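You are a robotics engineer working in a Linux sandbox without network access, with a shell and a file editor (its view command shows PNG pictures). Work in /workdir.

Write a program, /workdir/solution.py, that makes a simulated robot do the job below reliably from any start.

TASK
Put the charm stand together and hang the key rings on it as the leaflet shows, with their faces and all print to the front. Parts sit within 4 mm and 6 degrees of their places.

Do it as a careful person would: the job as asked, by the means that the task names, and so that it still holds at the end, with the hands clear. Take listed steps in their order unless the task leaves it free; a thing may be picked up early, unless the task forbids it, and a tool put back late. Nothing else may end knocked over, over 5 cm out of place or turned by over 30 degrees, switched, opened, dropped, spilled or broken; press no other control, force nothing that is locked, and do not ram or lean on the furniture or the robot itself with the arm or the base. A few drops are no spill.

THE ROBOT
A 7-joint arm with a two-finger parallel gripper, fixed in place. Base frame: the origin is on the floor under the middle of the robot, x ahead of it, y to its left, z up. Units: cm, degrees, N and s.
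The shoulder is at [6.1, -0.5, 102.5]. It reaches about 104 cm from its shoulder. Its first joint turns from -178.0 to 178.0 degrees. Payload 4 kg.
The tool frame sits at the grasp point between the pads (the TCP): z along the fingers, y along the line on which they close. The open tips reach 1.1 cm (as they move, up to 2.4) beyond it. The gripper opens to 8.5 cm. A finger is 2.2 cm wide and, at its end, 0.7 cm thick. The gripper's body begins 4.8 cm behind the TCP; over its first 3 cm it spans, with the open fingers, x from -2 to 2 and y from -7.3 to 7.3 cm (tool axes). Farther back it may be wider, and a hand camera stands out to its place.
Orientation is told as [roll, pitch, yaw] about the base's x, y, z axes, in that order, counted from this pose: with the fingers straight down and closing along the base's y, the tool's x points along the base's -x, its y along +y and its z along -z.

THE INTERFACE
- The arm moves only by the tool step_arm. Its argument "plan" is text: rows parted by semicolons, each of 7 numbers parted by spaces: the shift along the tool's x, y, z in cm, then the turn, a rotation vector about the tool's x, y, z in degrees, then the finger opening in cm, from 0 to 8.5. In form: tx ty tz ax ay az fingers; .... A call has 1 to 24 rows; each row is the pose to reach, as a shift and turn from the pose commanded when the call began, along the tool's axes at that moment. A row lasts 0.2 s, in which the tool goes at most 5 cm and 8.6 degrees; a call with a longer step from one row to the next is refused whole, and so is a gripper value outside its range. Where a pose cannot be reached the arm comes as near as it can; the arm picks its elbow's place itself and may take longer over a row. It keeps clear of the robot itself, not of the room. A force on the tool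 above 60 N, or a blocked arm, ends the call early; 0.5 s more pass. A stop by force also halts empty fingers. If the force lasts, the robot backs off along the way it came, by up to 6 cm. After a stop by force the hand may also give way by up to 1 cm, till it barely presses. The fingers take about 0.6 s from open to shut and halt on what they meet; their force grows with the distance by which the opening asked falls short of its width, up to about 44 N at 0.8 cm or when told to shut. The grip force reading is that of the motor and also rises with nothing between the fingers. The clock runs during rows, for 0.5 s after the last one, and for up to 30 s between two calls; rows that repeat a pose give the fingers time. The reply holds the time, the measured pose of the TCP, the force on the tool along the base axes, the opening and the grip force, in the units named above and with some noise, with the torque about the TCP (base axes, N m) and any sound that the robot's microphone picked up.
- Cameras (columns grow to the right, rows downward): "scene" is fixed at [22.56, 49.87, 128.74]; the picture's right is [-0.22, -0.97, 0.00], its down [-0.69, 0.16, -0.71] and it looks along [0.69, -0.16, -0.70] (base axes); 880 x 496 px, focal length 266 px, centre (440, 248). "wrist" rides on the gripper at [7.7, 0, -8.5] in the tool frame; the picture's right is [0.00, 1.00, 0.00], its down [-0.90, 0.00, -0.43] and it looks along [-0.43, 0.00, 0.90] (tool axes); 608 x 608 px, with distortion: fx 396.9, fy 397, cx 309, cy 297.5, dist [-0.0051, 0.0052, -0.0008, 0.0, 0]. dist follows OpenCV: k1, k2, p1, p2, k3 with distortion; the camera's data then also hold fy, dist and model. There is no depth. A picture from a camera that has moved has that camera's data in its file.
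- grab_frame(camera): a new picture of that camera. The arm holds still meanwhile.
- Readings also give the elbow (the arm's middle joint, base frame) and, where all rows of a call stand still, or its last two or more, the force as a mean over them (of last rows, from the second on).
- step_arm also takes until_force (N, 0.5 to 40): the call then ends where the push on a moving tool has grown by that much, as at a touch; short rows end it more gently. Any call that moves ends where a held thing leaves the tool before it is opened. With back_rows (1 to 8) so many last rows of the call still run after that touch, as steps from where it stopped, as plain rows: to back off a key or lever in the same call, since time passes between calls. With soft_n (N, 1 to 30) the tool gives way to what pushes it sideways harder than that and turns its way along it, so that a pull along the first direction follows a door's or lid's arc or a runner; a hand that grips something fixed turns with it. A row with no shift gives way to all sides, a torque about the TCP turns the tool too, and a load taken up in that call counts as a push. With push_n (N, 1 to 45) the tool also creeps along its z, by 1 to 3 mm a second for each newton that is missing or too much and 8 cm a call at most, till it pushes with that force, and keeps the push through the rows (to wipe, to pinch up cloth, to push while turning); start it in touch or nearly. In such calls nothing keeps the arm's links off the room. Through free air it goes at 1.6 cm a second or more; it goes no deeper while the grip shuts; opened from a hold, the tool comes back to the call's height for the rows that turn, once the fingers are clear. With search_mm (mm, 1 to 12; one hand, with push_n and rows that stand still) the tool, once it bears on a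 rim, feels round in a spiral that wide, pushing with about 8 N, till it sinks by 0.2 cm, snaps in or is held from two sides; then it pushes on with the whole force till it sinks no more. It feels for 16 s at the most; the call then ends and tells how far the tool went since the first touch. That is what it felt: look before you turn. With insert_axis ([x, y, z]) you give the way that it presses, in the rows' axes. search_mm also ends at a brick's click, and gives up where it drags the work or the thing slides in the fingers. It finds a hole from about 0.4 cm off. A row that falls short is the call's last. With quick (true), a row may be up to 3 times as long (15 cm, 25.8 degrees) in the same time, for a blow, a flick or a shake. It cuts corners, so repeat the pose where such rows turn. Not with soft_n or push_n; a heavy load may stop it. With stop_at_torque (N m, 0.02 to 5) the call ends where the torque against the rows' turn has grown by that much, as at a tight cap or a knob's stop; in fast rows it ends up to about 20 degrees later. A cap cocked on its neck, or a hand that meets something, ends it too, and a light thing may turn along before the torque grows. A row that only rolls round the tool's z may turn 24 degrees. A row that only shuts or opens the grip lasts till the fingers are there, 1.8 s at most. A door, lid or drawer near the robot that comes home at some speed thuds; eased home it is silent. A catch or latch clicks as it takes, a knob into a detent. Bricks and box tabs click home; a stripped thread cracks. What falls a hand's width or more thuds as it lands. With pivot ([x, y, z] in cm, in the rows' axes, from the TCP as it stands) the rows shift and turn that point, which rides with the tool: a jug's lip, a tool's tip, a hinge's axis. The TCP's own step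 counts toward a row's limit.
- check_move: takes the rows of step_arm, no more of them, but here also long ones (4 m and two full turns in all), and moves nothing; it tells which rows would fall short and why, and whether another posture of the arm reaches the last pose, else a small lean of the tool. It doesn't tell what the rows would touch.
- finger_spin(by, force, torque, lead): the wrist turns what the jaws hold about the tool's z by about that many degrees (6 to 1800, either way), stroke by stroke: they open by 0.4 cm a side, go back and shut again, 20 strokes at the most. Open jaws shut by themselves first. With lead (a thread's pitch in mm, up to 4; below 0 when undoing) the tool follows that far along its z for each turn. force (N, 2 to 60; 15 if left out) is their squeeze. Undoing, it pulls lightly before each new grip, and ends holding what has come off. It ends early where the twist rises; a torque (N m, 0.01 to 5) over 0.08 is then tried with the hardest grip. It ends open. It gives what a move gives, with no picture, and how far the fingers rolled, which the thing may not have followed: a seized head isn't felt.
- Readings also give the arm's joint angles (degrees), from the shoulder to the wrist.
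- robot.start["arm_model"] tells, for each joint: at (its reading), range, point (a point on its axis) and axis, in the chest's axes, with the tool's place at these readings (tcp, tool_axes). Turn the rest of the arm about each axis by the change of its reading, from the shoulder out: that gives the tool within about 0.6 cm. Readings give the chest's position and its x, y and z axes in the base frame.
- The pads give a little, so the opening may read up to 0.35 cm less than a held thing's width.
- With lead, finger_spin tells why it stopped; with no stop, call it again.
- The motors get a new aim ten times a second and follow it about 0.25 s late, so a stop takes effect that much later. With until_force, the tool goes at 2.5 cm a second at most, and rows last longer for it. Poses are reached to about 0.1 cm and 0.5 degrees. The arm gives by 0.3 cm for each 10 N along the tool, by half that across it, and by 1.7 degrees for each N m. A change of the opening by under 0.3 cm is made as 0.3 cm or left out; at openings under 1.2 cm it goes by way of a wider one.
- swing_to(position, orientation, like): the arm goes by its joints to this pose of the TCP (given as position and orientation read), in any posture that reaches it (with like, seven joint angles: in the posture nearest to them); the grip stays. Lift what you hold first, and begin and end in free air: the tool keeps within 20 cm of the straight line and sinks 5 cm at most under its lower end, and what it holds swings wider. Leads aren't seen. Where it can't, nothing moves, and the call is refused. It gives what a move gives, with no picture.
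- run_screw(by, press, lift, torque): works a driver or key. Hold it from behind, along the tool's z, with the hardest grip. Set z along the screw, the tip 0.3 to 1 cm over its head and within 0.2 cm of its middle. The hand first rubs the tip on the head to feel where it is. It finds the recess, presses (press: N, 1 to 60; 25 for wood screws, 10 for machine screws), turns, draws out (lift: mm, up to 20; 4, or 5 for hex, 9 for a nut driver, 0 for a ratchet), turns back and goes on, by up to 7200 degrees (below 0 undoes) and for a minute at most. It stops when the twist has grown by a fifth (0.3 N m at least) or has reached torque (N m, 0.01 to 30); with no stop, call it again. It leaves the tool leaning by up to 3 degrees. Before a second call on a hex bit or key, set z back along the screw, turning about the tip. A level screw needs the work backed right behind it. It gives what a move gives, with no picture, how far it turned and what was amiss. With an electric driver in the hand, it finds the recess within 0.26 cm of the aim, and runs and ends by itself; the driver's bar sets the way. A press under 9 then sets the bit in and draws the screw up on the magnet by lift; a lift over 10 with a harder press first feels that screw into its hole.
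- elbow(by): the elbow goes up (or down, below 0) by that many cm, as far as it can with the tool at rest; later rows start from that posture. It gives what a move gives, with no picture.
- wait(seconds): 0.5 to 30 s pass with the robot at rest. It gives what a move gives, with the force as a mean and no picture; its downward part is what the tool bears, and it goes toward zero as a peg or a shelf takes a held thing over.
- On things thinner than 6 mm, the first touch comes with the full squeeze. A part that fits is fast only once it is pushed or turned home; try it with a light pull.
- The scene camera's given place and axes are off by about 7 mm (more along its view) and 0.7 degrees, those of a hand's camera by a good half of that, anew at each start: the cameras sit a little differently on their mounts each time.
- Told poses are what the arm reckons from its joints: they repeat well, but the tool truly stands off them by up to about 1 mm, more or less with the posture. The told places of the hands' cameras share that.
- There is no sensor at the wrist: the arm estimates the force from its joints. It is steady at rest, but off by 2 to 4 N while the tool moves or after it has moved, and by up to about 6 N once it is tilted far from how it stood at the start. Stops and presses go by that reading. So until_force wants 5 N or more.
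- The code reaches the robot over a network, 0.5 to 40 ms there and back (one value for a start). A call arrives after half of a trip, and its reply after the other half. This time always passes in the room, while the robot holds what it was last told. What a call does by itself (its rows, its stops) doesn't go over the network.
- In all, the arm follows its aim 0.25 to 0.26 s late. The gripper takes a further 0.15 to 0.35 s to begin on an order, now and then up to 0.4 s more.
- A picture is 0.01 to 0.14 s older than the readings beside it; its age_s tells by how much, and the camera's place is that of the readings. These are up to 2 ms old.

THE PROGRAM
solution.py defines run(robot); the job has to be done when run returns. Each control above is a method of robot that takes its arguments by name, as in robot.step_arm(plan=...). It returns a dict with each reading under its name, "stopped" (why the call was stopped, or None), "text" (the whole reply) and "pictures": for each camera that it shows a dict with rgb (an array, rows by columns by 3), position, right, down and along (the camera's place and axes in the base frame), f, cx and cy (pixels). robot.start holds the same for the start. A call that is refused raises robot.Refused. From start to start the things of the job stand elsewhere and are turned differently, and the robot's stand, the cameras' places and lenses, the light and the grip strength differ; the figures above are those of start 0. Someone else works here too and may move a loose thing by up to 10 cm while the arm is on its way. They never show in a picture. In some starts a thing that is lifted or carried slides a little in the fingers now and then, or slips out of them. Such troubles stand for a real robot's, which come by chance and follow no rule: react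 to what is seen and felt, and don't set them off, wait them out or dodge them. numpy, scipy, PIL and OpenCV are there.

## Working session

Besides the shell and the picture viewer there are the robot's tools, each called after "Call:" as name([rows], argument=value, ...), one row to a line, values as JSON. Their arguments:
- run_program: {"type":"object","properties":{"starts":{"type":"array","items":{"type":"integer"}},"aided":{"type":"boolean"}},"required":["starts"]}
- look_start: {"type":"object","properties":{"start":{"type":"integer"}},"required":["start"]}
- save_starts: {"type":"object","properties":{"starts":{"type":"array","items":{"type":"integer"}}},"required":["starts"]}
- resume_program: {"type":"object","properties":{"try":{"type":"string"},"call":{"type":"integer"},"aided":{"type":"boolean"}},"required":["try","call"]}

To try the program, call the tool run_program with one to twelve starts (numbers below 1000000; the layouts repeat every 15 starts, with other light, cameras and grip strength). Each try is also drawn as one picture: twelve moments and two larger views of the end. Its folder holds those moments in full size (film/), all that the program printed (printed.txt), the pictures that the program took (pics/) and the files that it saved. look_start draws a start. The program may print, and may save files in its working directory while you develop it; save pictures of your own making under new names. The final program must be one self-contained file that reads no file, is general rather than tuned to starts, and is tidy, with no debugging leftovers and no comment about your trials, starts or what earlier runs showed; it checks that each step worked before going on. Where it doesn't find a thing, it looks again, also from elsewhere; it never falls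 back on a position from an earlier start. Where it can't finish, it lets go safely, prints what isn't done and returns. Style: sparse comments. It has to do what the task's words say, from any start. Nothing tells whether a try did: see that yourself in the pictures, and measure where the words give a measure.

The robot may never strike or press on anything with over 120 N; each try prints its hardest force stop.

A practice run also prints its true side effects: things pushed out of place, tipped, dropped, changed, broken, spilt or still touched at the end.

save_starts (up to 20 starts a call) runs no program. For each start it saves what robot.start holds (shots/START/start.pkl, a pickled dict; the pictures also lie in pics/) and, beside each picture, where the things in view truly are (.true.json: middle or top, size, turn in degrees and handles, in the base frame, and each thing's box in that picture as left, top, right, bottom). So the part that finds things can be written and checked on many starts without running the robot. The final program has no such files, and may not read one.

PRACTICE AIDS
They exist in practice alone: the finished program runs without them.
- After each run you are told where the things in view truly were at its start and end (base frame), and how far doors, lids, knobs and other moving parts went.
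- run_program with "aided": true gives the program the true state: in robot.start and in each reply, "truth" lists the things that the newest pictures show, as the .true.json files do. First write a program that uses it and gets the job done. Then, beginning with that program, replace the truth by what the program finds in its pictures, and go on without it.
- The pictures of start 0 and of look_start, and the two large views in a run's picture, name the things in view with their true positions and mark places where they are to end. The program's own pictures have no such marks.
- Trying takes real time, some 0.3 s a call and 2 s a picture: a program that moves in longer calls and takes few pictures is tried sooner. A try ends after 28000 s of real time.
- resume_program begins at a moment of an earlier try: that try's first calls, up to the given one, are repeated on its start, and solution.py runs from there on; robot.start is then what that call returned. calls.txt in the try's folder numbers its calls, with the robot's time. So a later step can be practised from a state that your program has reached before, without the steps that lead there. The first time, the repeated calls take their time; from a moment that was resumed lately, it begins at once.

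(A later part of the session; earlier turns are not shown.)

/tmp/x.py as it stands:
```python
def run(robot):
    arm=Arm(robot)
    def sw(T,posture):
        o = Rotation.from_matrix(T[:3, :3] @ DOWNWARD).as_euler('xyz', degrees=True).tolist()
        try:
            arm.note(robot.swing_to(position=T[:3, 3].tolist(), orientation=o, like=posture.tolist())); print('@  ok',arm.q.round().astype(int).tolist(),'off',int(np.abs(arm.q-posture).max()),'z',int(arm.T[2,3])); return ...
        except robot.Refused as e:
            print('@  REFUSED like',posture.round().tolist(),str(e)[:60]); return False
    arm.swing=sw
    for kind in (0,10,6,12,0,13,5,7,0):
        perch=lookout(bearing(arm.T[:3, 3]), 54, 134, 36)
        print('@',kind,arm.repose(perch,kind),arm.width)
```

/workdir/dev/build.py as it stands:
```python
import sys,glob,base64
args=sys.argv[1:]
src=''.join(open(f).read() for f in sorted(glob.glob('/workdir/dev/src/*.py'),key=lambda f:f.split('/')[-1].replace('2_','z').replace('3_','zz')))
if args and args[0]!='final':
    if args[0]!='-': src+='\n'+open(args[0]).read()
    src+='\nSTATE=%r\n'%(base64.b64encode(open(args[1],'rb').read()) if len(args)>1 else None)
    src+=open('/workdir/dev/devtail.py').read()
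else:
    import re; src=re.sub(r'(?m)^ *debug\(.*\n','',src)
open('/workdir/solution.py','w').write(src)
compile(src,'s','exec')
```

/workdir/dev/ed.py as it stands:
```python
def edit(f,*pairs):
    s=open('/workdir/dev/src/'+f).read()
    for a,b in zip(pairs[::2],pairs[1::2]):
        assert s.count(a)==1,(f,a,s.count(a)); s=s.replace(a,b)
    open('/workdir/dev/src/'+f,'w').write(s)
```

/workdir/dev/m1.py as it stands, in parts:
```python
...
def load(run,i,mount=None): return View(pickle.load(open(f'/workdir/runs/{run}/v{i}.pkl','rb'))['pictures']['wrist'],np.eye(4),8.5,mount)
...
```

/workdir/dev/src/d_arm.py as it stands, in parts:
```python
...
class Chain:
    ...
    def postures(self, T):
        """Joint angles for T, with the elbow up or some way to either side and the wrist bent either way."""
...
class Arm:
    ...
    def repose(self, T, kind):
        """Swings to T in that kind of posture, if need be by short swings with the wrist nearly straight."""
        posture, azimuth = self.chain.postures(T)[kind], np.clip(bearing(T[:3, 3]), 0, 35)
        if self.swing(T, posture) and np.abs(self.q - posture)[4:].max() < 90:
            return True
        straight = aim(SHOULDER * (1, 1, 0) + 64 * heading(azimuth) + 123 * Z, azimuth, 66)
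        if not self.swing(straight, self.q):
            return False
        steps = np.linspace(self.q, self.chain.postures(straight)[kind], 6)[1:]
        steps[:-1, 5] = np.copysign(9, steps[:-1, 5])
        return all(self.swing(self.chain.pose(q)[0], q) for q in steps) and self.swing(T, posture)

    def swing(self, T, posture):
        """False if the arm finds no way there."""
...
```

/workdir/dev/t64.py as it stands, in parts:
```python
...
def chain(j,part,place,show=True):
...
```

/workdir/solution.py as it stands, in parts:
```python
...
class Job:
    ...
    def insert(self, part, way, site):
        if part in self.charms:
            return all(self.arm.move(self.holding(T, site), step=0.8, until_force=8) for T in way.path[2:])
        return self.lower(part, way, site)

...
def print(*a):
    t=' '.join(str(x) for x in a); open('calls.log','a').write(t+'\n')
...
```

Call:
resume_program(try="055_start261", call=230)

```text
start 261: the program ran to its end; ended at 513 s after 64 calls; force stops 0; side effects: stand cat0 is still touched; picture: runs/059_start261/film.png
truly, at the start (base frame, cm): slotted stand base middle [70.3, 33.5, 75.2], turned 53.0 degrees; stepped side panel middle [83.2, 15.2, 85.4], turned -57.0 degrees; stepped side panel middle [87.4, 8.8, 85.4], turned -57.0 degrees; peg rail middle [41.4, 36.5, 76.1], turned 31.0 degrees; peg rail middle [38.3, 41.7, 76.1], turned 31.0 degrees; header sign middle [34.6, 48.0, 78.4], turned 31.0 degrees; price tag middle [72.2, 9.2, 76.5], turned -22.0 degrees; pink clay dish middle [78.0, -12.5, 75.1], turned -81.0 degrees; green clay dish middle [69.6, -4.1, 75.1], turned 39.0 degrees; orange cat key ring middle [44.2, 25.3, 77.3], turned -61.0 degrees; green cat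 key ring middle [53.2, 9.0, 77.3], turned -61.0 degrees; orange cat key ring middle [47.2, 19.8, 77.3], turned -61.0 degrees; green cat key ring middle [50.2, 14.4, 77.3], turned -61.0 degrees; blue bear key ring middle [52.5, 22.7, 77.3], turned -61.0 degrees; yellow bear key ring middle [55.4, 17.3, 77.3], turned -61.0 degrees; blue bear key ring middle [58.4, 11.9, 77.3], turned -61.0 degrees
truly, at the end (base frame, cm): slotted stand base middle [69.5, 33.7, 75.2], turned -12.0 degrees; stepped side panel middle [81.1, 34.4, 85.4], turned -12.0 degrees; stepped side panel middle [59.1, 39.0, 85.4], turned -12.0 degrees; peg rail middle [70.1, 36.4, 95.2], turned -12.0 degrees; peg rail middle [69.2, 32.5, 86.4], turned -12.0 degrees; header sign middle [70.9, 40.2, 97.5], turned -12.0 degrees; price tag middle [68.2, 27.3, 77.5], turned -12.0 degrees; pink clay dish middle [62.3, 29.7, 77.0], turned -36.0 degrees; green clay dish middle [74.6, 27.1, 77.0], turned 93.0 degrees; orange cat key ring middle [66.3, 29.8, 124.9], turned -70.0 degrees; green cat key ring middle [53.2, 9.0, 77.3], turned -61.0 degrees; orange cat key ring middle [47.2, 19.8, 77.3], turned -61.0 degrees; green cat key ring middle [50.2, 14.4, 77.3], turned -61.0 degrees; blue bear key ring middle [52.5, 22.7, 77.3], turned -61.0 degrees; yellow bear key ring middle [55.4, 17.3, 77.3], turned -61.0 degrees; blue bear key ring middle [58.4, 11.9, 77.3], turned -61.0 degrees
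```

```bash
cd /workdir && cp dev/final053.py solution.py; grep '^@' runs/059_start261/calls.log | cut -c1-75 | sed 's/, /,/g'
```

```text
@  REFUSED like [34.0,4.0,0.0,80.0,-0.0,60.0,0.0] it found no way the
@  ok [-14,15,-60,97,-114,-18,123] off 51 z 123
@  ok [-5,14,-49,97,-90,-9,97] off 1 z 125
@  ok [3,13,-39,97,-69,-10,75] off 2 z 126
@  ok [14,11,-25,98,-47,-9,51] off 1 z 128
@  ok [23,9,-13,98,-21,9,23] off 2 z 121
@  ok [33,8,0,98,1,8,0] off 1 z 122
@  ok [32,4,-1,80,0,60,0] off 1 z 122
@ 0 True 3.8
@  REFUSED like [102.0,13.0,88.0,81.0,156.0,-64.0,-160.0] it found no
@  ok [8,9,-30,97,35,10,-32] off 50 z 123
@  ok [24,10,-12,98,49,9,-48] off 3 z 122
@  ok [39,10,6,98,71,9,-71] off 1 z 123
@  ok [50,10,19,99,88,-8,-90] off 2 z 124
@  ok [65,10,38,99,107,-9,-110] off 1 z 124
@  ok [81,10,57,100,124,-14,-129] off 0 z 122
@  ok [102,14,90,81,154,-65,-159] off 2 z 122
@ 10 True 3.75
@  REFUSED like [-25.0,26.0,-94.0,78.0,44.0,71.0,-31.0] it found no w
@  ok [78,9,53,100,126,-13,-130] off 51 z 122
@  ok [59,12,29,99,113,-9,-114] off 3 z 120
@  ok [36,14,-1,99,108,10,-105] off 3 z 121
@  ok [18,16,-23,98,97,9,-91] off 0 z 119
@  ok [1,18,-45,98,87,8,-78] off 2 z 120
@  ok [-20,19,-70,97,75,21,-64] off 3 z 122
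@  ok [-25,24,-91,78,40,69,-28] off 3 z 122
@ 6 True 3.75
@  REFUSED like [101.0,23.0,102.0,81.0,139.0,-71.0,-149.0] it found n
@  ok [-14,15,-59,97,65,17,-56] off 52 z 123
@  ok [10,15,-29,98,71,8,-67] off 2 z 119
@  ok [31,16,-2,98,79,9,-79] off 0 z 116
@  ok [50,16,22,99,84,-8,-87] off 4 z 117
@  ok [72,16,50,100,94,-8,-100] off 3 z 120
@  ok [96,17,81,100,106,-24,-116] off 1 z 122
@  ok [100,24,103,81,136,-73,-147] off 2 z 122
@ 12 True 3.75
@  REFUSED like [34.0,4.0,0.0,80.0,-0.0,60.0,0.0] it found no way the
@  ok [96,17,81,100,105,-24,-116] off 48 z 123
@  ok [85,16,67,100,81,-10,-90] off 2 z 125
@  ok [71,14,49,99,62,-9,-69] off 0 z 125
@  ok [56,11,30,99,41,-9,-45] off 2 z 126
@  ok [44,10,14,98,21,9,-23] off 1 z 120
@  ok [33,8,0,98,2,9,-2] off 3 z 123
@  ok [31,4,-2,80,0,60,0] off 2 z 122
@ 0 True 3.75
@  REFUSED like [-25.0,26.0,-94.0,78.0,-136.0,-71.0,149.0] it found n
@  ok [6,10,-32,97,35,10,-31] off 49 z 122
@  ok [1,12,-40,97,7,8,-2] off 0 z 121
@  ok [-3,14,-46,97,-15,-9,22] off 5 z 130
@  ok [-9,16,-55,97,-43,-9,51] off 5 z 128
@  ok [-14,18,-63,97,-70,-8,81] off 5 z 127
@  ok [-21,21,-74,97,-103,-24,116] off 1 z 123
@  ok [-24,27,-95,78,-134,-72,148] off 1 z 122
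@ 13 True 3.68
@  REFUSED like [101.0,23.0,102.0,81.0,-41.0,71.0,31.0] it found no w
@  ok [-20,20,-71,97,-102,-23,115] off 49 z 122
@  ok [2,20,-42,98,-96,-9,104] off 1 z 117
@  ok [26,19,-11,98,-91,-9,94] off 1 z 113
@  ok [47,18,17,99,-84,8,83] off 3 z 114
@  ok [70,17,47,100,-78,7,73] off 4 z 118
@  ok [94,16,78,100,-73,22,64] off 3 z 122
@  ok [102,21,100,81,-38,70,29] off 3 z 122
@ 5 True 3.63
@  REFUSED like [34.0,4.0,0.0,80.0,180.0,-60.0,-180.0] it found no wa
@  ok [87,11,65,100,-64,16,58] off 53 z 122
@  ok [75,10,51,100,-11,9,7] off 4 z 121
@  ok [65,10,39,99,31,9,-35] off 1 z 122
@  ok [55,9,26,99,81,9,-83] off 0 z 125
@  REFUSED like [44.0,8.0,13.0,99.0,130.0,-9.0,-131.0] it found no wa
@ 7 False 3.63
@  REFUSED like [27.0,4.0,0.0,80.0,-0.0,60.0,0.0] it found no way the
@  REFUSED like [55.0,9.0,26.0,99.0,81.0,9.0,-83.0] it found no way t
@ 0 False 3.63
```

```bash
cd /workdir && python3 - <<'E'
import sys; sys.path.insert(0,'dev')
from ed import edit
edit('d_arm.py','''        if not self.swing(straight, self.q):
            return False
        steps = np.linspace(self.q, self.chain.postures(straight)[kind], 6)[1:]
''','''        if not (self.swing(straight, self.q) or abs(self.q[5]) < 15):
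            return False
        goal = self.chain.postures(straight)[kind]
        steps = np.linspace(self.q, goal, 2 + int(np.abs(goal - self.q).max() / 25))[1:]
''')
E
sed -i 's/for kind in (0,10,6,12,0,13,5,7,0)/for kind in (0,5,7,0,9,8,1,0)/' /tmp/x.py
python3 dev/build.py /tmp/x.py runs/056_start261/end.pkl; cd /tmp && python3 -c "import runpy; runpy.run_path('/workdir/solution.py'); print('loads')"
```

```text
loads
```

Call:
resume_program(try="055_start261", call=230)

```text
start 261: the program ran to its end; ended at 524 s after 68 calls; force stops 0; side effects: stand cat0 is still touched; picture: runs/060_start261/film.png
truly, at the start (base frame, cm): slotted stand base middle [70.3, 33.5, 75.2], turned 53.0 degrees; stepped side panel middle [83.2, 15.2, 85.4], turned -57.0 degrees; stepped side panel middle [87.4, 8.8, 85.4], turned -57.0 degrees; peg rail middle [41.4, 36.5, 76.1], turned 31.0 degrees; peg rail middle [38.3, 41.7, 76.1], turned 31.0 degrees; header sign middle [34.6, 48.0, 78.4], turned 31.0 degrees; price tag middle [72.2, 9.2, 76.5], turned -22.0 degrees; pink clay dish middle [78.0, -12.5, 75.1], turned -81.0 degrees; green clay dish middle [69.6, -4.1, 75.1], turned 39.0 degrees; orange cat key ring middle [44.2, 25.3, 77.3], turned -61.0 degrees; green cat key ring middle [53.2, 9.0, 77.3], turned -61.0 degrees; orange cat key ring middle [47.2, 19.8, 77.3], turned -61.0 degrees; green cat key ring middle [50.2, 14.4, 77.3], turned -61.0 degrees; blue bear key ring middle [52.5, 22.7, 77.3], turned -61.0 degrees; yellow bear key ring middle [55.4, 17.3, 77.3], turned -61.0 degrees; blue bear key ring middle [58.4, 11.9, 77.3], turned -61.0 degrees
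truly, at the end (base frame, cm): slotted stand base middle [69.5, 33.7, 75.2], turned -12.0 degrees; stepped side panel middle [81.1, 34.4, 85.4], turned -12.0 degrees; stepped side panel middle [59.1, 39.0, 85.4], turned -12.0 degrees; peg rail middle [70.1, 36.4, 95.2], turned -12.0 degrees; peg rail middle [69.2, 32.5, 86.4], turned -12.0 degrees; header sign middle [70.9, 40.2, 97.5], turned -12.0 degrees; price tag middle [68.2, 27.3, 77.5], turned -12.0 degrees; pink clay dish middle [62.3, 29.7, 77.0], turned -36.0 degrees; green clay dish middle [74.6, 27.1, 77.0], turned 93.0 degrees; orange cat key ring middle [51.0, 29.8, 121.8], turned -56.0 degrees; green cat key ring middle [53.2, 9.0, 77.3], turned -61.0 degrees; orange cat key ring middle [47.2, 19.8, 77.3], turned -61.0 degrees; green cat key ring middle [50.2, 14.4, 77.3], turned -61.0 degrees; blue bear key ring middle [52.5, 22.7, 77.3], turned -61.0 degrees; yellow bear key ring middle [55.4, 17.3, 77.3], turned -61.0 degrees; blue bear key ring middle [58.4, 11.9, 77.3], turned -61.0 degrees
```

```bash
cd /workdir && cp dev/final053.py solution.py; grep '^@' runs/060_start261/calls.log | awk '/ok/{printf "z%s ",$NF; next} {print substr($0,1,70)}' | sed 's/, /,/g'
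```

```text
@  REFUSED like [34.0,4.0,0.0,80.0,-0.0,60.0,0.0] it found no wa
z123 z125 z126 z128 z121 z122 z122 @ 0 True 3.75
z122 @ 5 True 3.75
@  REFUSED like [34.0,4.0,0.0,80.0,180.0,-60.0,-180.0] it found 
z123 z123 z121 z121 z122 z123 z125 z124 z123 z122 z123 z122 @ 7 True 3.75
@  REFUSED like [34.0,4.0,0.0,80.0,-0.0,60.0,0.0] it found no wa
z123 z125 z126 z128 z123 z122 z123 z122 @ 0 True 3.73
@  REFUSED like [-8.0,8.0,-48.0,78.0,-170.0,-60.0,173.0] it foun
z122 z122 z122 z123 z129 z127 z126 z124 z123 z122 @ 9 True 3.73
@  REFUSED like [76.0,5.0,48.0,81.0,173.0,-60.0,-174.0] it found
z123 z125 z126 z127 z128 z129 z129 z129 z128 z126 z125 z124 z122 z122 @ 8 True 3.73
@  REFUSED like [76.0,5.0,48.0,81.0,-7.0,60.0,6.0] it found no w
z123 z125 z127 z129 z123 z122 z122 z122 z122 @ 1 True 3.73
z122 @ 0 True 3.73
```

```bash
cd /workdir/dev && cat t65.py; sed -n 1,60p m1.py | cut -c1-200
```

```text
# synthetic feasibility of recovery: python3 dev/t65.py k [n]
exec(open('/workdir/dev/t64.py').read().split("\nif __name__")[0])
ENDS=[f for f in sorted(glob.glob('/workdir/runs/02[569]*/end.pkl')) if '134' not in f and '138' not in f]
src=open('/workdir/dev/devtail.py').read(); exec(src[src.index('def restore'):])
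START=Dummy('029_start143')
def stage(f,k):
    j=Job(START); seats={t:(t.parent,t.local) for t in j.parts}; restore(j,pickle.load(open(f,'rb')))
    lay=int(f.split('start')[1].split('/')[0])%15; W=pickle.load(open(f'/workdir/dev/world{lay}.pkl','rb'))
    for t in j.parts:
        t.parent,t.local=seats[t]; t.place=None
        if t in j.dishes: t.local=W[j.world.things.index(t)]
    for i,(parts,place) in enumerate(j.steps()):
        p=j.best_way(j.standing(parts),place)[1]
        if i==k: return j,p,place,lay
        p.parent,p.local,p.place=j.base,place,place
def drop(j,part,rng):
    home=part.T; s=part.shape; sol=j.world.solids([part]); P=np.r_[s.outline,s.P[::3]]
    for _ in range(200):
        if s is RAIL: R=turn(Z*rng.normal()*6)@turn(X*rng.choice([0,34,55,90,138,168,-90,-122])); d=(rng.normal()*2,rng.uniform(-8,4))
        elif s is HEADER: R=turn(Z*rng.normal()*8)@turn(X*rng.choice([90,-90,78,-78])); d=(rng.normal()*2,rng.uniform(-9,3))
        elif s is PANEL: R=turn(Z*rng.normal()*20)@turn(Y*rng.choice([90,-90,82,-82])); d=(rng.uniform(-14,14),rng.normal()*3)
        elif s is DISH: R=turn(Z*rng.uniform(0,360))@turn(X*rng.choice([0,180])); d=rng.normal(size=2)*4
        else: R=turn(Z*rng.normal()*45)@turn(X*rng.choice([90,-90])); d=rng.normal(size=2)*4
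        T=frame(carry(home,s.middle+(*d,0)),home[:3,:3]@R)@frame(-s.middle); T=shift(z=TABLE-carry(T,P)[:,2].min())@T
        for z in np.arange(0,2.5,.1):
            if distances(sol,carry(shift(z=z+.01)@T,P),0).min()>-.02:
                U=shift(z=z)@T; c=carry(U,s.middle)
                if z<.05 or distances(sol,(c*(1,1,0)+Z*(TABLE+z-.3))[None],0)[0]<-.1: return U
                break
if __name__=='__main__':
  k=int(sys.argv[1]); n=int(sys.argv[2]); rng=np.random.default_rng(0); tot=collections.Counter()
  for f in ENDS:
    j,part,place,lay=stage(f,k); home=(part.parent,part.local); H=part.T
    for i in range(n):
        part.parent,part.local=home; T=drop(j,part,rng)
        if T is None: continue
        part.local=T; ok,out=chain(j,part,place); tot[ok,len(out)]+=1
        D=inv(H)@T
        if not ok or '-v' in sys.argv: print(lay,carry(D,part.shape.middle).round(0),'x',D[:3,0].round(1),'y',D[:3,1].round(1),'z',D[:3,2].round(1),' | '.join(out))
  print(k,sorted(tot.items()))
import sys,pickle,glob,json,time
sys.path.insert(0,"/workdir/dev")
debug=lambda *a,**k: None
for _f in sorted(glob.glob('/workdir/dev/src/*.py'),key=lambda f:f.split('/')[-1].replace('2_','z').replace('3_','zz')): exec(compile(open(_f).read(),_f,'exec'))
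np.set_printoptions(suppress=True,linewidth=200)
from PIL import Image
def load(run,i,mount=None): return View(pickle.load(open(f'/workdir/runs/{run}/v{i}.pkl','rb'))['pictures']['wrist'],np.eye(4),8.5,mount)
def edge_offsets(items,shape,reach=2.5):
    rows={}
    for v,T,others in items:
        i,found,n,w,_=find_edges(v,shape,T,reach,others)
        if not len(i): continue
        f=lambda d:((v.project(carry(T,shape.P[i]+d))-found)*n).sum(1)
        r=f(0); J=np.stack([(f(e*1e-3)-r)*1e3 for e in np.eye(3)],1)
        for k,e in enumerate(shape.edge[i]): rows.setdefault(e,[]).append((*J[k],r[k],w[k]))
    for e in sorted(rows):
        a=np.array(rows[e]); J,r,w0=a[:,:3],a[:,3],a[:,4]; d=np.zeros(3)
        if w0.sum()<3: continue
        for s in (2,1,.7,.5,.5):
            w=w0/(1+((r+J@d)/s)**2)**2; H=J.T@(J*w[:,None])+np.eye(3)*30; d=-np.linalg.solve(H,J.T@(w*r))
        P=shape.P[shape.edge==e]; sd=np.sqrt(np.diag(np.linalg.inv(H)))
        print(e,'mid',P.mean(0).round(2),'dir',shape.T[shape.edge==e][0].round(1),'->',(P.mean(0)+d).round(3),'sd',sd.round(2),int(w.sum()))
def draw(v,items,scale=2,crop=None,found=False):
    im=cv2.resize(v.rgb,None,fx=scale,fy=scale,interpolation=cv2.INTER_CUBIC)
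    for shape,T,*o in items:
        i,fo,n,w,_=find_edges(v,shape,T,2.5,o[0] if o else ())
        uv=v.project(carry(T,shape.P[i]))
        for p,q,ww in zip(uv,fo,w):
            p=(p+.5)*scale-.5
            cv2.circle(im,(int(round(p[0])),int(round(p[1]))),1 if scale>1.4 else 0,(0,255,0) if ww>0 else (255,0,255),-1)
    if crop is not None:
        uv=np.concatenate([v.project(carry(T,s.P)) for s,T,*o in items]); lo=np.clip(uv.min(0)-crop,0,607)*scale; hi=np.clip(uv.max(0)+crop,0,608)*scale
        im=im[int(lo[1]):int(hi[1]),int(lo[0]):int(hi[0])]
    return im
def tile(ims,out='/workdir/pics/a.png',cols=2):
    h=max(i.shape[0] for i in ims); w=max(i.shape[1] for i in ims)
    ims=[np.pad(i,((0,h-i.shape[0]),(0,w-i.shape[1]),(0,0))) for i in ims]
    while len(ims)%cols: ims.append(ims[0]*0)
    Image.fromarray(np.vstack([np.hstack(ims[i:i+cols]) for i in range(0,len(ims),cols)])).save(out)
def small(v,n,label=None):
    im=cv2.resize(getattr(v,'rgb',v),(n,n),interpolation=cv2.INTER_AREA)
    if label is not None: cv2.putText(im,str(label),(3,15),0,.5,(255,255,0))
    return im
def getlog(run): return pickle.load(open(glob.glob(f'/workdir/runs/{run}*/log.pkl')[0],'rb'))
def logviews(run,mount=None,lens=None):
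    L=getlog(run); out={}; last=L[0][2]
    for i,(n,k,r) in enumerate(L):
        if n=='grab_frame' and k['camera']=='wrist':
            v=View(r['pictures']['wrist'],tool_frame(last),last['width'],mount); v.truth=r.get('truth'); out[i]=v
            if lens is not None: v.tool=v.cam@inv(lens); v.remount(mount)
        elif 'position' in r: last=r
    return out
class Dummy:
    def __init__(s,run): s.start=getlog(run)[0][2]
def getjob(run,name):
    j=Job(Dummy(run)); d={}; src=open('/workdir/dev/devtail.py').read(); exec(src[src.index('def restore'):],globals())
    restore(j,pickle.load(open(glob.glob(f'/workdir/runs/{run}*/{name}.pkl')[0],'rb')))
    return j,logviews(run,j.arm.mount,j.arm.lens)
RUNS={0:'005_start0',1:'005_start1/.',14:'007_start14',**{i:f'006_start{i}' for i in range(2,14)}}
RUNS[1]='005_start1'
```

```bash
cd /workdir/dev && sed -n 1,40p t64.py | cut -c1-220; timeout 500 python3 t65.py 1 2 -v 2>&1 | cut -c1-170 | tail -45
```

```text
exec(open('/workdir/dev/t60.py').read().split("if __name__")[0])
def desc(way): 
    return 'w%.1f at %s dir %s roll %d'%(way.width,carry(way.grasp,Z*2).round(0),way.grasp[:3,2].round(1),norm(gap(way.grasp,way.take)[3:]))
def chain(j,part,place,show=True):
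    out=[]; part.fallen=True; part.parent=None
    for _ in range(4):
        m,_,way=j.best_way([part],place)
        if m>=SCANT: out.append('direct %.2f %s'%(m,desc(way))); return True,out
        site=j.base if part in j.panels+j.boards else j.panel_block
        r,rw,lying=j.best_rest(part,site)
        if r>max(m,BRUSH): out.append('rest %.2f %s -> x%.0f y%s z%s'%(r,desc(rw),lying[0,3],lying[:3,1].round(1),lying[:3,2].round(1))); part.local=site.T@lying
        elif m>=BRUSH: out.append('direct %.2f %s'%(m,desc(way))); return True,out
        else: out.append('FAIL %.2f %.2f'%(m,r)); return False,out
    return False,out
if __name__=='__main__':
  for run,name,k in (('029_start143','L1',1),('029_start144','L0',0),('029_start145','L0',0),('029_start146','L0',0)):
    j,V,part=state(run,name); t0=time.time()
    if '145' in run: part.local=part.T@frame(R=turn(Z*180))
    print(run,*chain(j,part,BOARD_PLACES[k])[1],round(time.time()-t0),sep='\n   ')
Traceback (most recent call last):
  File "/workdir/dev/t65.py", line 33, in <module>
    j,part,place,lay=stage(f,k); home=(part.parent,part.local); H=part.T
                     ~~~~~^^^^^
  File "/workdir/dev/t65.py", line 7, in stage
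    j=Job(START); seats={t:(t.parent,t.local) for t in j.parts}; restore(j,pickle.load(open(f,'rb')))
                                                                 ~~~~~~~^^^^^^^^^^^^^^^^^^^^^^^^^^^^^
  File "<string>", line 9, in restore
ValueError: too many values to unpack (expected 4)
```

```bash
cd /workdir/dev && python3 - <<'E'
import glob,pickle
best={}
for f in sorted(glob.glob('/workdir/runs/0[345]*/end.pkl')):
    st=pickle.load(open(f,'rb'))
    if len(st['things'][0])==4 and sum(p is not None for p in st.get('places',[]))>=5:
        best[int(f.split('start')[1].split('/')[0])%15]=f
print(len(best)); pickle.dump([best[k] for k in sorted(best)],open('ends.pkl','wb'))
E
sed -i "s#^ENDS=.*#ENDS=pickle.load(open('/workdir/dev/ends.pkl','rb'))#" t65.py; timeout 550 python3 t65.py 1 2 -v 2>&1 | cut -c1-170 | tail -45
```

```text
15
0 [10. -1.  2.] x [ 0.1 -0.1  1. ] y [ 0.4  0.9 -0. ] z [-0.9  0.4  0.1] FAIL -1.48 -inf
0 [-2. -0.  2.] x [ 0.  0. -1.] y [-0.1  1.  -0. ] z [1.  0.1 0. ] FAIL -2.58 -inf
1 [14. -3.  2.] x [ 0.1  0.  -1. ] y [-0.  1.  0.] z [1.  0.  0.1] FAIL -12.63 -7.85
1 [2. 5. 2.] x [0. 0. 1.] y [-0.5  0.9  0. ] z [-0.9 -0.5  0. ] rest 0.63 w6.0 at [-0.  2. 15.] dir [-1.   0.  -0.3] roll 0 -> x10 y[0. 1. 0.] z[-1. -0. -0.] | FAIL -1.06
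2 [-3. -1.  3.] x [ 0.1  0.1 -1. ] y [-0.5  0.9  0. ] z [0.9 0.4 0.1] rest 0.63 w6.0 at [ 0.  2. 15.] dir [1.  0.  0.3] roll 0 -> x10 y[-0. -1. -0.] z[-1. -0. -0.] | dire
2 [-5.  1.  3.] x [0.1 0.  1. ] y [-0.2  1.   0. ] z [-1.  -0.2  0.1] rest 0.63 w6.0 at [-0.  2. 15.] dir [-1.   0.  -0.3] roll 0 -> x10 y[0. 1. 0.] z[-1. -0. -0.] | FAIL
3 [-8. -2.  4.] x [0.1 0.  1. ] y [-0.1  1.   0. ] z [-1.  -0.1  0.1] rest 0.63 w6.0 at [-0.  2. 15.] dir [-1.   0.  -0.3] roll 0 -> x10 y[0. 1. 0.] z[-1. -0. -0.] | FAIL
3 [-2. -2.  3.] x [0.1 0.  1. ] y [-0.  1.  0.] z [-1.  -0.   0.1] rest 0.59 w6.0 at [-0.  2. 15.] dir [-0.9  0.  -0.4] roll 0 -> x10 y[0. 1. 0.] z[-1. -0. -0.] | FAIL -3
4 [-0.  1.  2.] x [0.1 0.  1. ] y [-0.3  0.9 -0. ] z [-0.9 -0.3  0.1] rest 0.57 w6.0 at [ 0.  2. 15.] dir [-0.9 -0.  -0.5] roll 0 -> x10 y[0. 1. 0.] z[-1. -0. -0.] | FAIL
4 [-2. -3.  3.] x [ 0.1 -0.   1. ] y [0.2 1.  0. ] z [-1.   0.2  0.1] rest 0.57 w6.0 at [ 0.  2. 15.] dir [-0.9 -0.  -0.5] roll 0 -> x10 y[0. 1. 0.] z[-1. -0. -0.] | FAIL
5 [13. -1.  1.] x [ 0.1 -0.   1. ] y [ 0.3  1.  -0. ] z [-1.   0.3  0.1] FAIL -5.06 -inf
5 [11. -2.  1.] x [0.1 0.  1. ] y [-0.4  0.9 -0. ] z [-0.9 -0.3  0.1] rest 0.49 w6.0 at [ 0.  2. 14.] dir [-0.6  0.  -0.8] roll 0 -> x10 y[0. 1. 0.] z[-1. -0. -0.] | FAIL
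6 [1. 3. 2.] x [ 0. -0. -1.] y [ 0.1  1.  -0. ] z [ 1.  -0.1  0. ] FAIL -3.96 -inf
6 [2. 0. 2.] x [0.1 0.1 1. ] y [-0.4  0.9 -0. ] z [-0.9 -0.4  0.1] rest 0.52 w6.0 at [ 0.  2. 14.] dir [-0.7  0.  -0.7] roll 0 -> x10 y[0. 1. 0.] z[-1. -0. -0.] | FAIL -0
7 [11. -2.  2.] x [ 0.1 -0.1  1. ] y [0.5 0.9 0. ] z [-0.9  0.5  0.1] FAIL -4.56 -inf
7 [ 2. -3.  3.] x [ 0.1 -0.1  1. ] y [0.5 0.9 0. ] z [-0.9  0.5  0.1] FAIL -2.54 -inf
8 [-6.  1.  4.] x [ 0.1 -0.  -1. ] y [ 0.4  0.9 -0. ] z [ 0.9 -0.4  0.1] FAIL -4.34 -inf
8 [11.  1.  1.] x [0.1 0.  1. ] y [-0.1  1.  -0. ] z [-1.  -0.1  0.1] rest 0.48 w6.0 at [ 0.  2. 17.] dir [-0.7  0.  -0.7] roll 0 -> x10 y[0. 1. 0.] z[-1. -0. -0.] | FAIL
9 [-0.  2.  4.] x [ 0.1 -0.1  1. ] y [ 0.4  0.9 -0. ] z [-0.9  0.4  0.1] FAIL -5.12 -inf
9 [ 0. -4.  2.] x [ 0. -0.  1.] y [ 0.  1. -0.] z [-1.  0.  0.] rest 0.59 w6.0 at [-0.  2. 15.] dir [-0.9  0.  -0.4] roll 0 -> x10 y[0. 1. 0.] z[-1. -0. -0.] | FAIL -1.45
10 [-9.  0.  4.] x [ 0.1  0.1 -1. ] y [-0.5  0.8 -0. ] z [0.8 0.5 0.1] FAIL -1.59 -inf
10 [-9.  1.  2.] x [ 0. -0.  1.] y [0.2 1.  0. ] z [-1.   0.2  0. ] FAIL -2.72 -inf
11 [ 2. -5.  2.] x [ 0. -0.  1.] y [0.2 1.  0. ] z [-1.   0.2  0. ] FAIL -10.51 -inf
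11 [-3. -4.  2.] x [ 0. -0. -1.] y [ 0.2  1.  -0. ] z [ 1.  -0.2  0. ] FAIL -5.59 -inf
12 [ 0. -1.  4.] x [ 0.1  0.  -1. ] y [-0.3  0.9 -0. ] z [0.9 0.3 0.1] FAIL -6.24 -0.40
12 [14. -4.  2.] x [ 0.1  0.1 -1. ] y [-0.5  0.8 -0. ] z [0.8 0.5 0.1] FAIL -15.02 -6.41
13 [-1. -3.  2.] x [ 0. -0. -1.] y [0.6 0.8 0. ] z [ 0.8 -0.6  0. ] FAIL -5.22 -inf
13 [-3. -1.  3.] x [ 0.1 -0.  -1. ] y [ 0.2  1.  -0. ] z [ 1.  -0.2  0.1] rest 0.63 w6.0 at [ 0.  2. 15.] dir [1.  0.  0.3] roll 0 -> x10 y[-0. -1. -0.] z[-1. -0. -0.] | 
14 [-4. -2.  3.] x [ 0.1  0.  -1. ] y [-0.1  1.  -0. ] z [1.  0.1 0.1] rest 0.07 w6.0 at [ 0.  2. 15.] dir [1.  0.  0.3] roll 0 -> x10 y[-0. -1. -0.] z[-1. -0. -0.] | dir
14 [9. 8. 2.] x [ 0.1 -0.1 -1. ] y [0.5 0.9 0. ] z [ 0.9 -0.5  0.1] FAIL -3.88 -inf
1 [((False, 1), 17), ((False, 2), 10), ((True, 2), 3)]
```

```bash
cd /workdir && python3 dev/build.py final && awk 'length>120' solution.py; grep -n debug solution.py; diff dev/final053.py solution.py; cp solution.py dev/final061.py; cd /tmp && python3 -c "import runpy; runpy.run_path('/workdir/solution.py'); print('loads')"
```

```text
1131,1132c1131,1134
<         """Swings to T in that kind of posture, if need be by way of a pose in which the wrist is straight."""
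<         azimuth = np.clip(bearing(T[:3, 3]), 0, 35)
---
>         """Swings to T in that kind of posture, if need be by short swings with the wrist nearly straight."""
>         posture, azimuth = self.chain.postures(T)[kind], np.clip(bearing(T[:3, 3]), 0, 35)
>         if self.swing(T, posture) and np.abs(self.q - posture)[4:].max() < 90:
>             return True
1134,1136c1136,1141
<         last = T, self.chain.postures(T)[kind]
<         detour = [(straight, self.q), (straight, self.chain.postures(straight)[kind]), last]
<         return self.swing(*last) and np.abs(self.q - last[1])[4:].max() < 90 or all(self.swing(*leg) for leg in detour)
---
>         if not (self.swing(straight, self.q) or abs(self.q[5]) < 15):
>             return False
>         goal = self.chain.postures(straight)[kind]
>         steps = np.linspace(self.q, goal, 2 + int(np.abs(goal - self.q).max() / 25))[1:]
>         steps[:-1, 5] = np.copysign(9, steps[:-1, 5])
>         return all(self.swing(self.chain.pose(q)[0], q) for q in steps) and self.swing(T, posture)
loads
```

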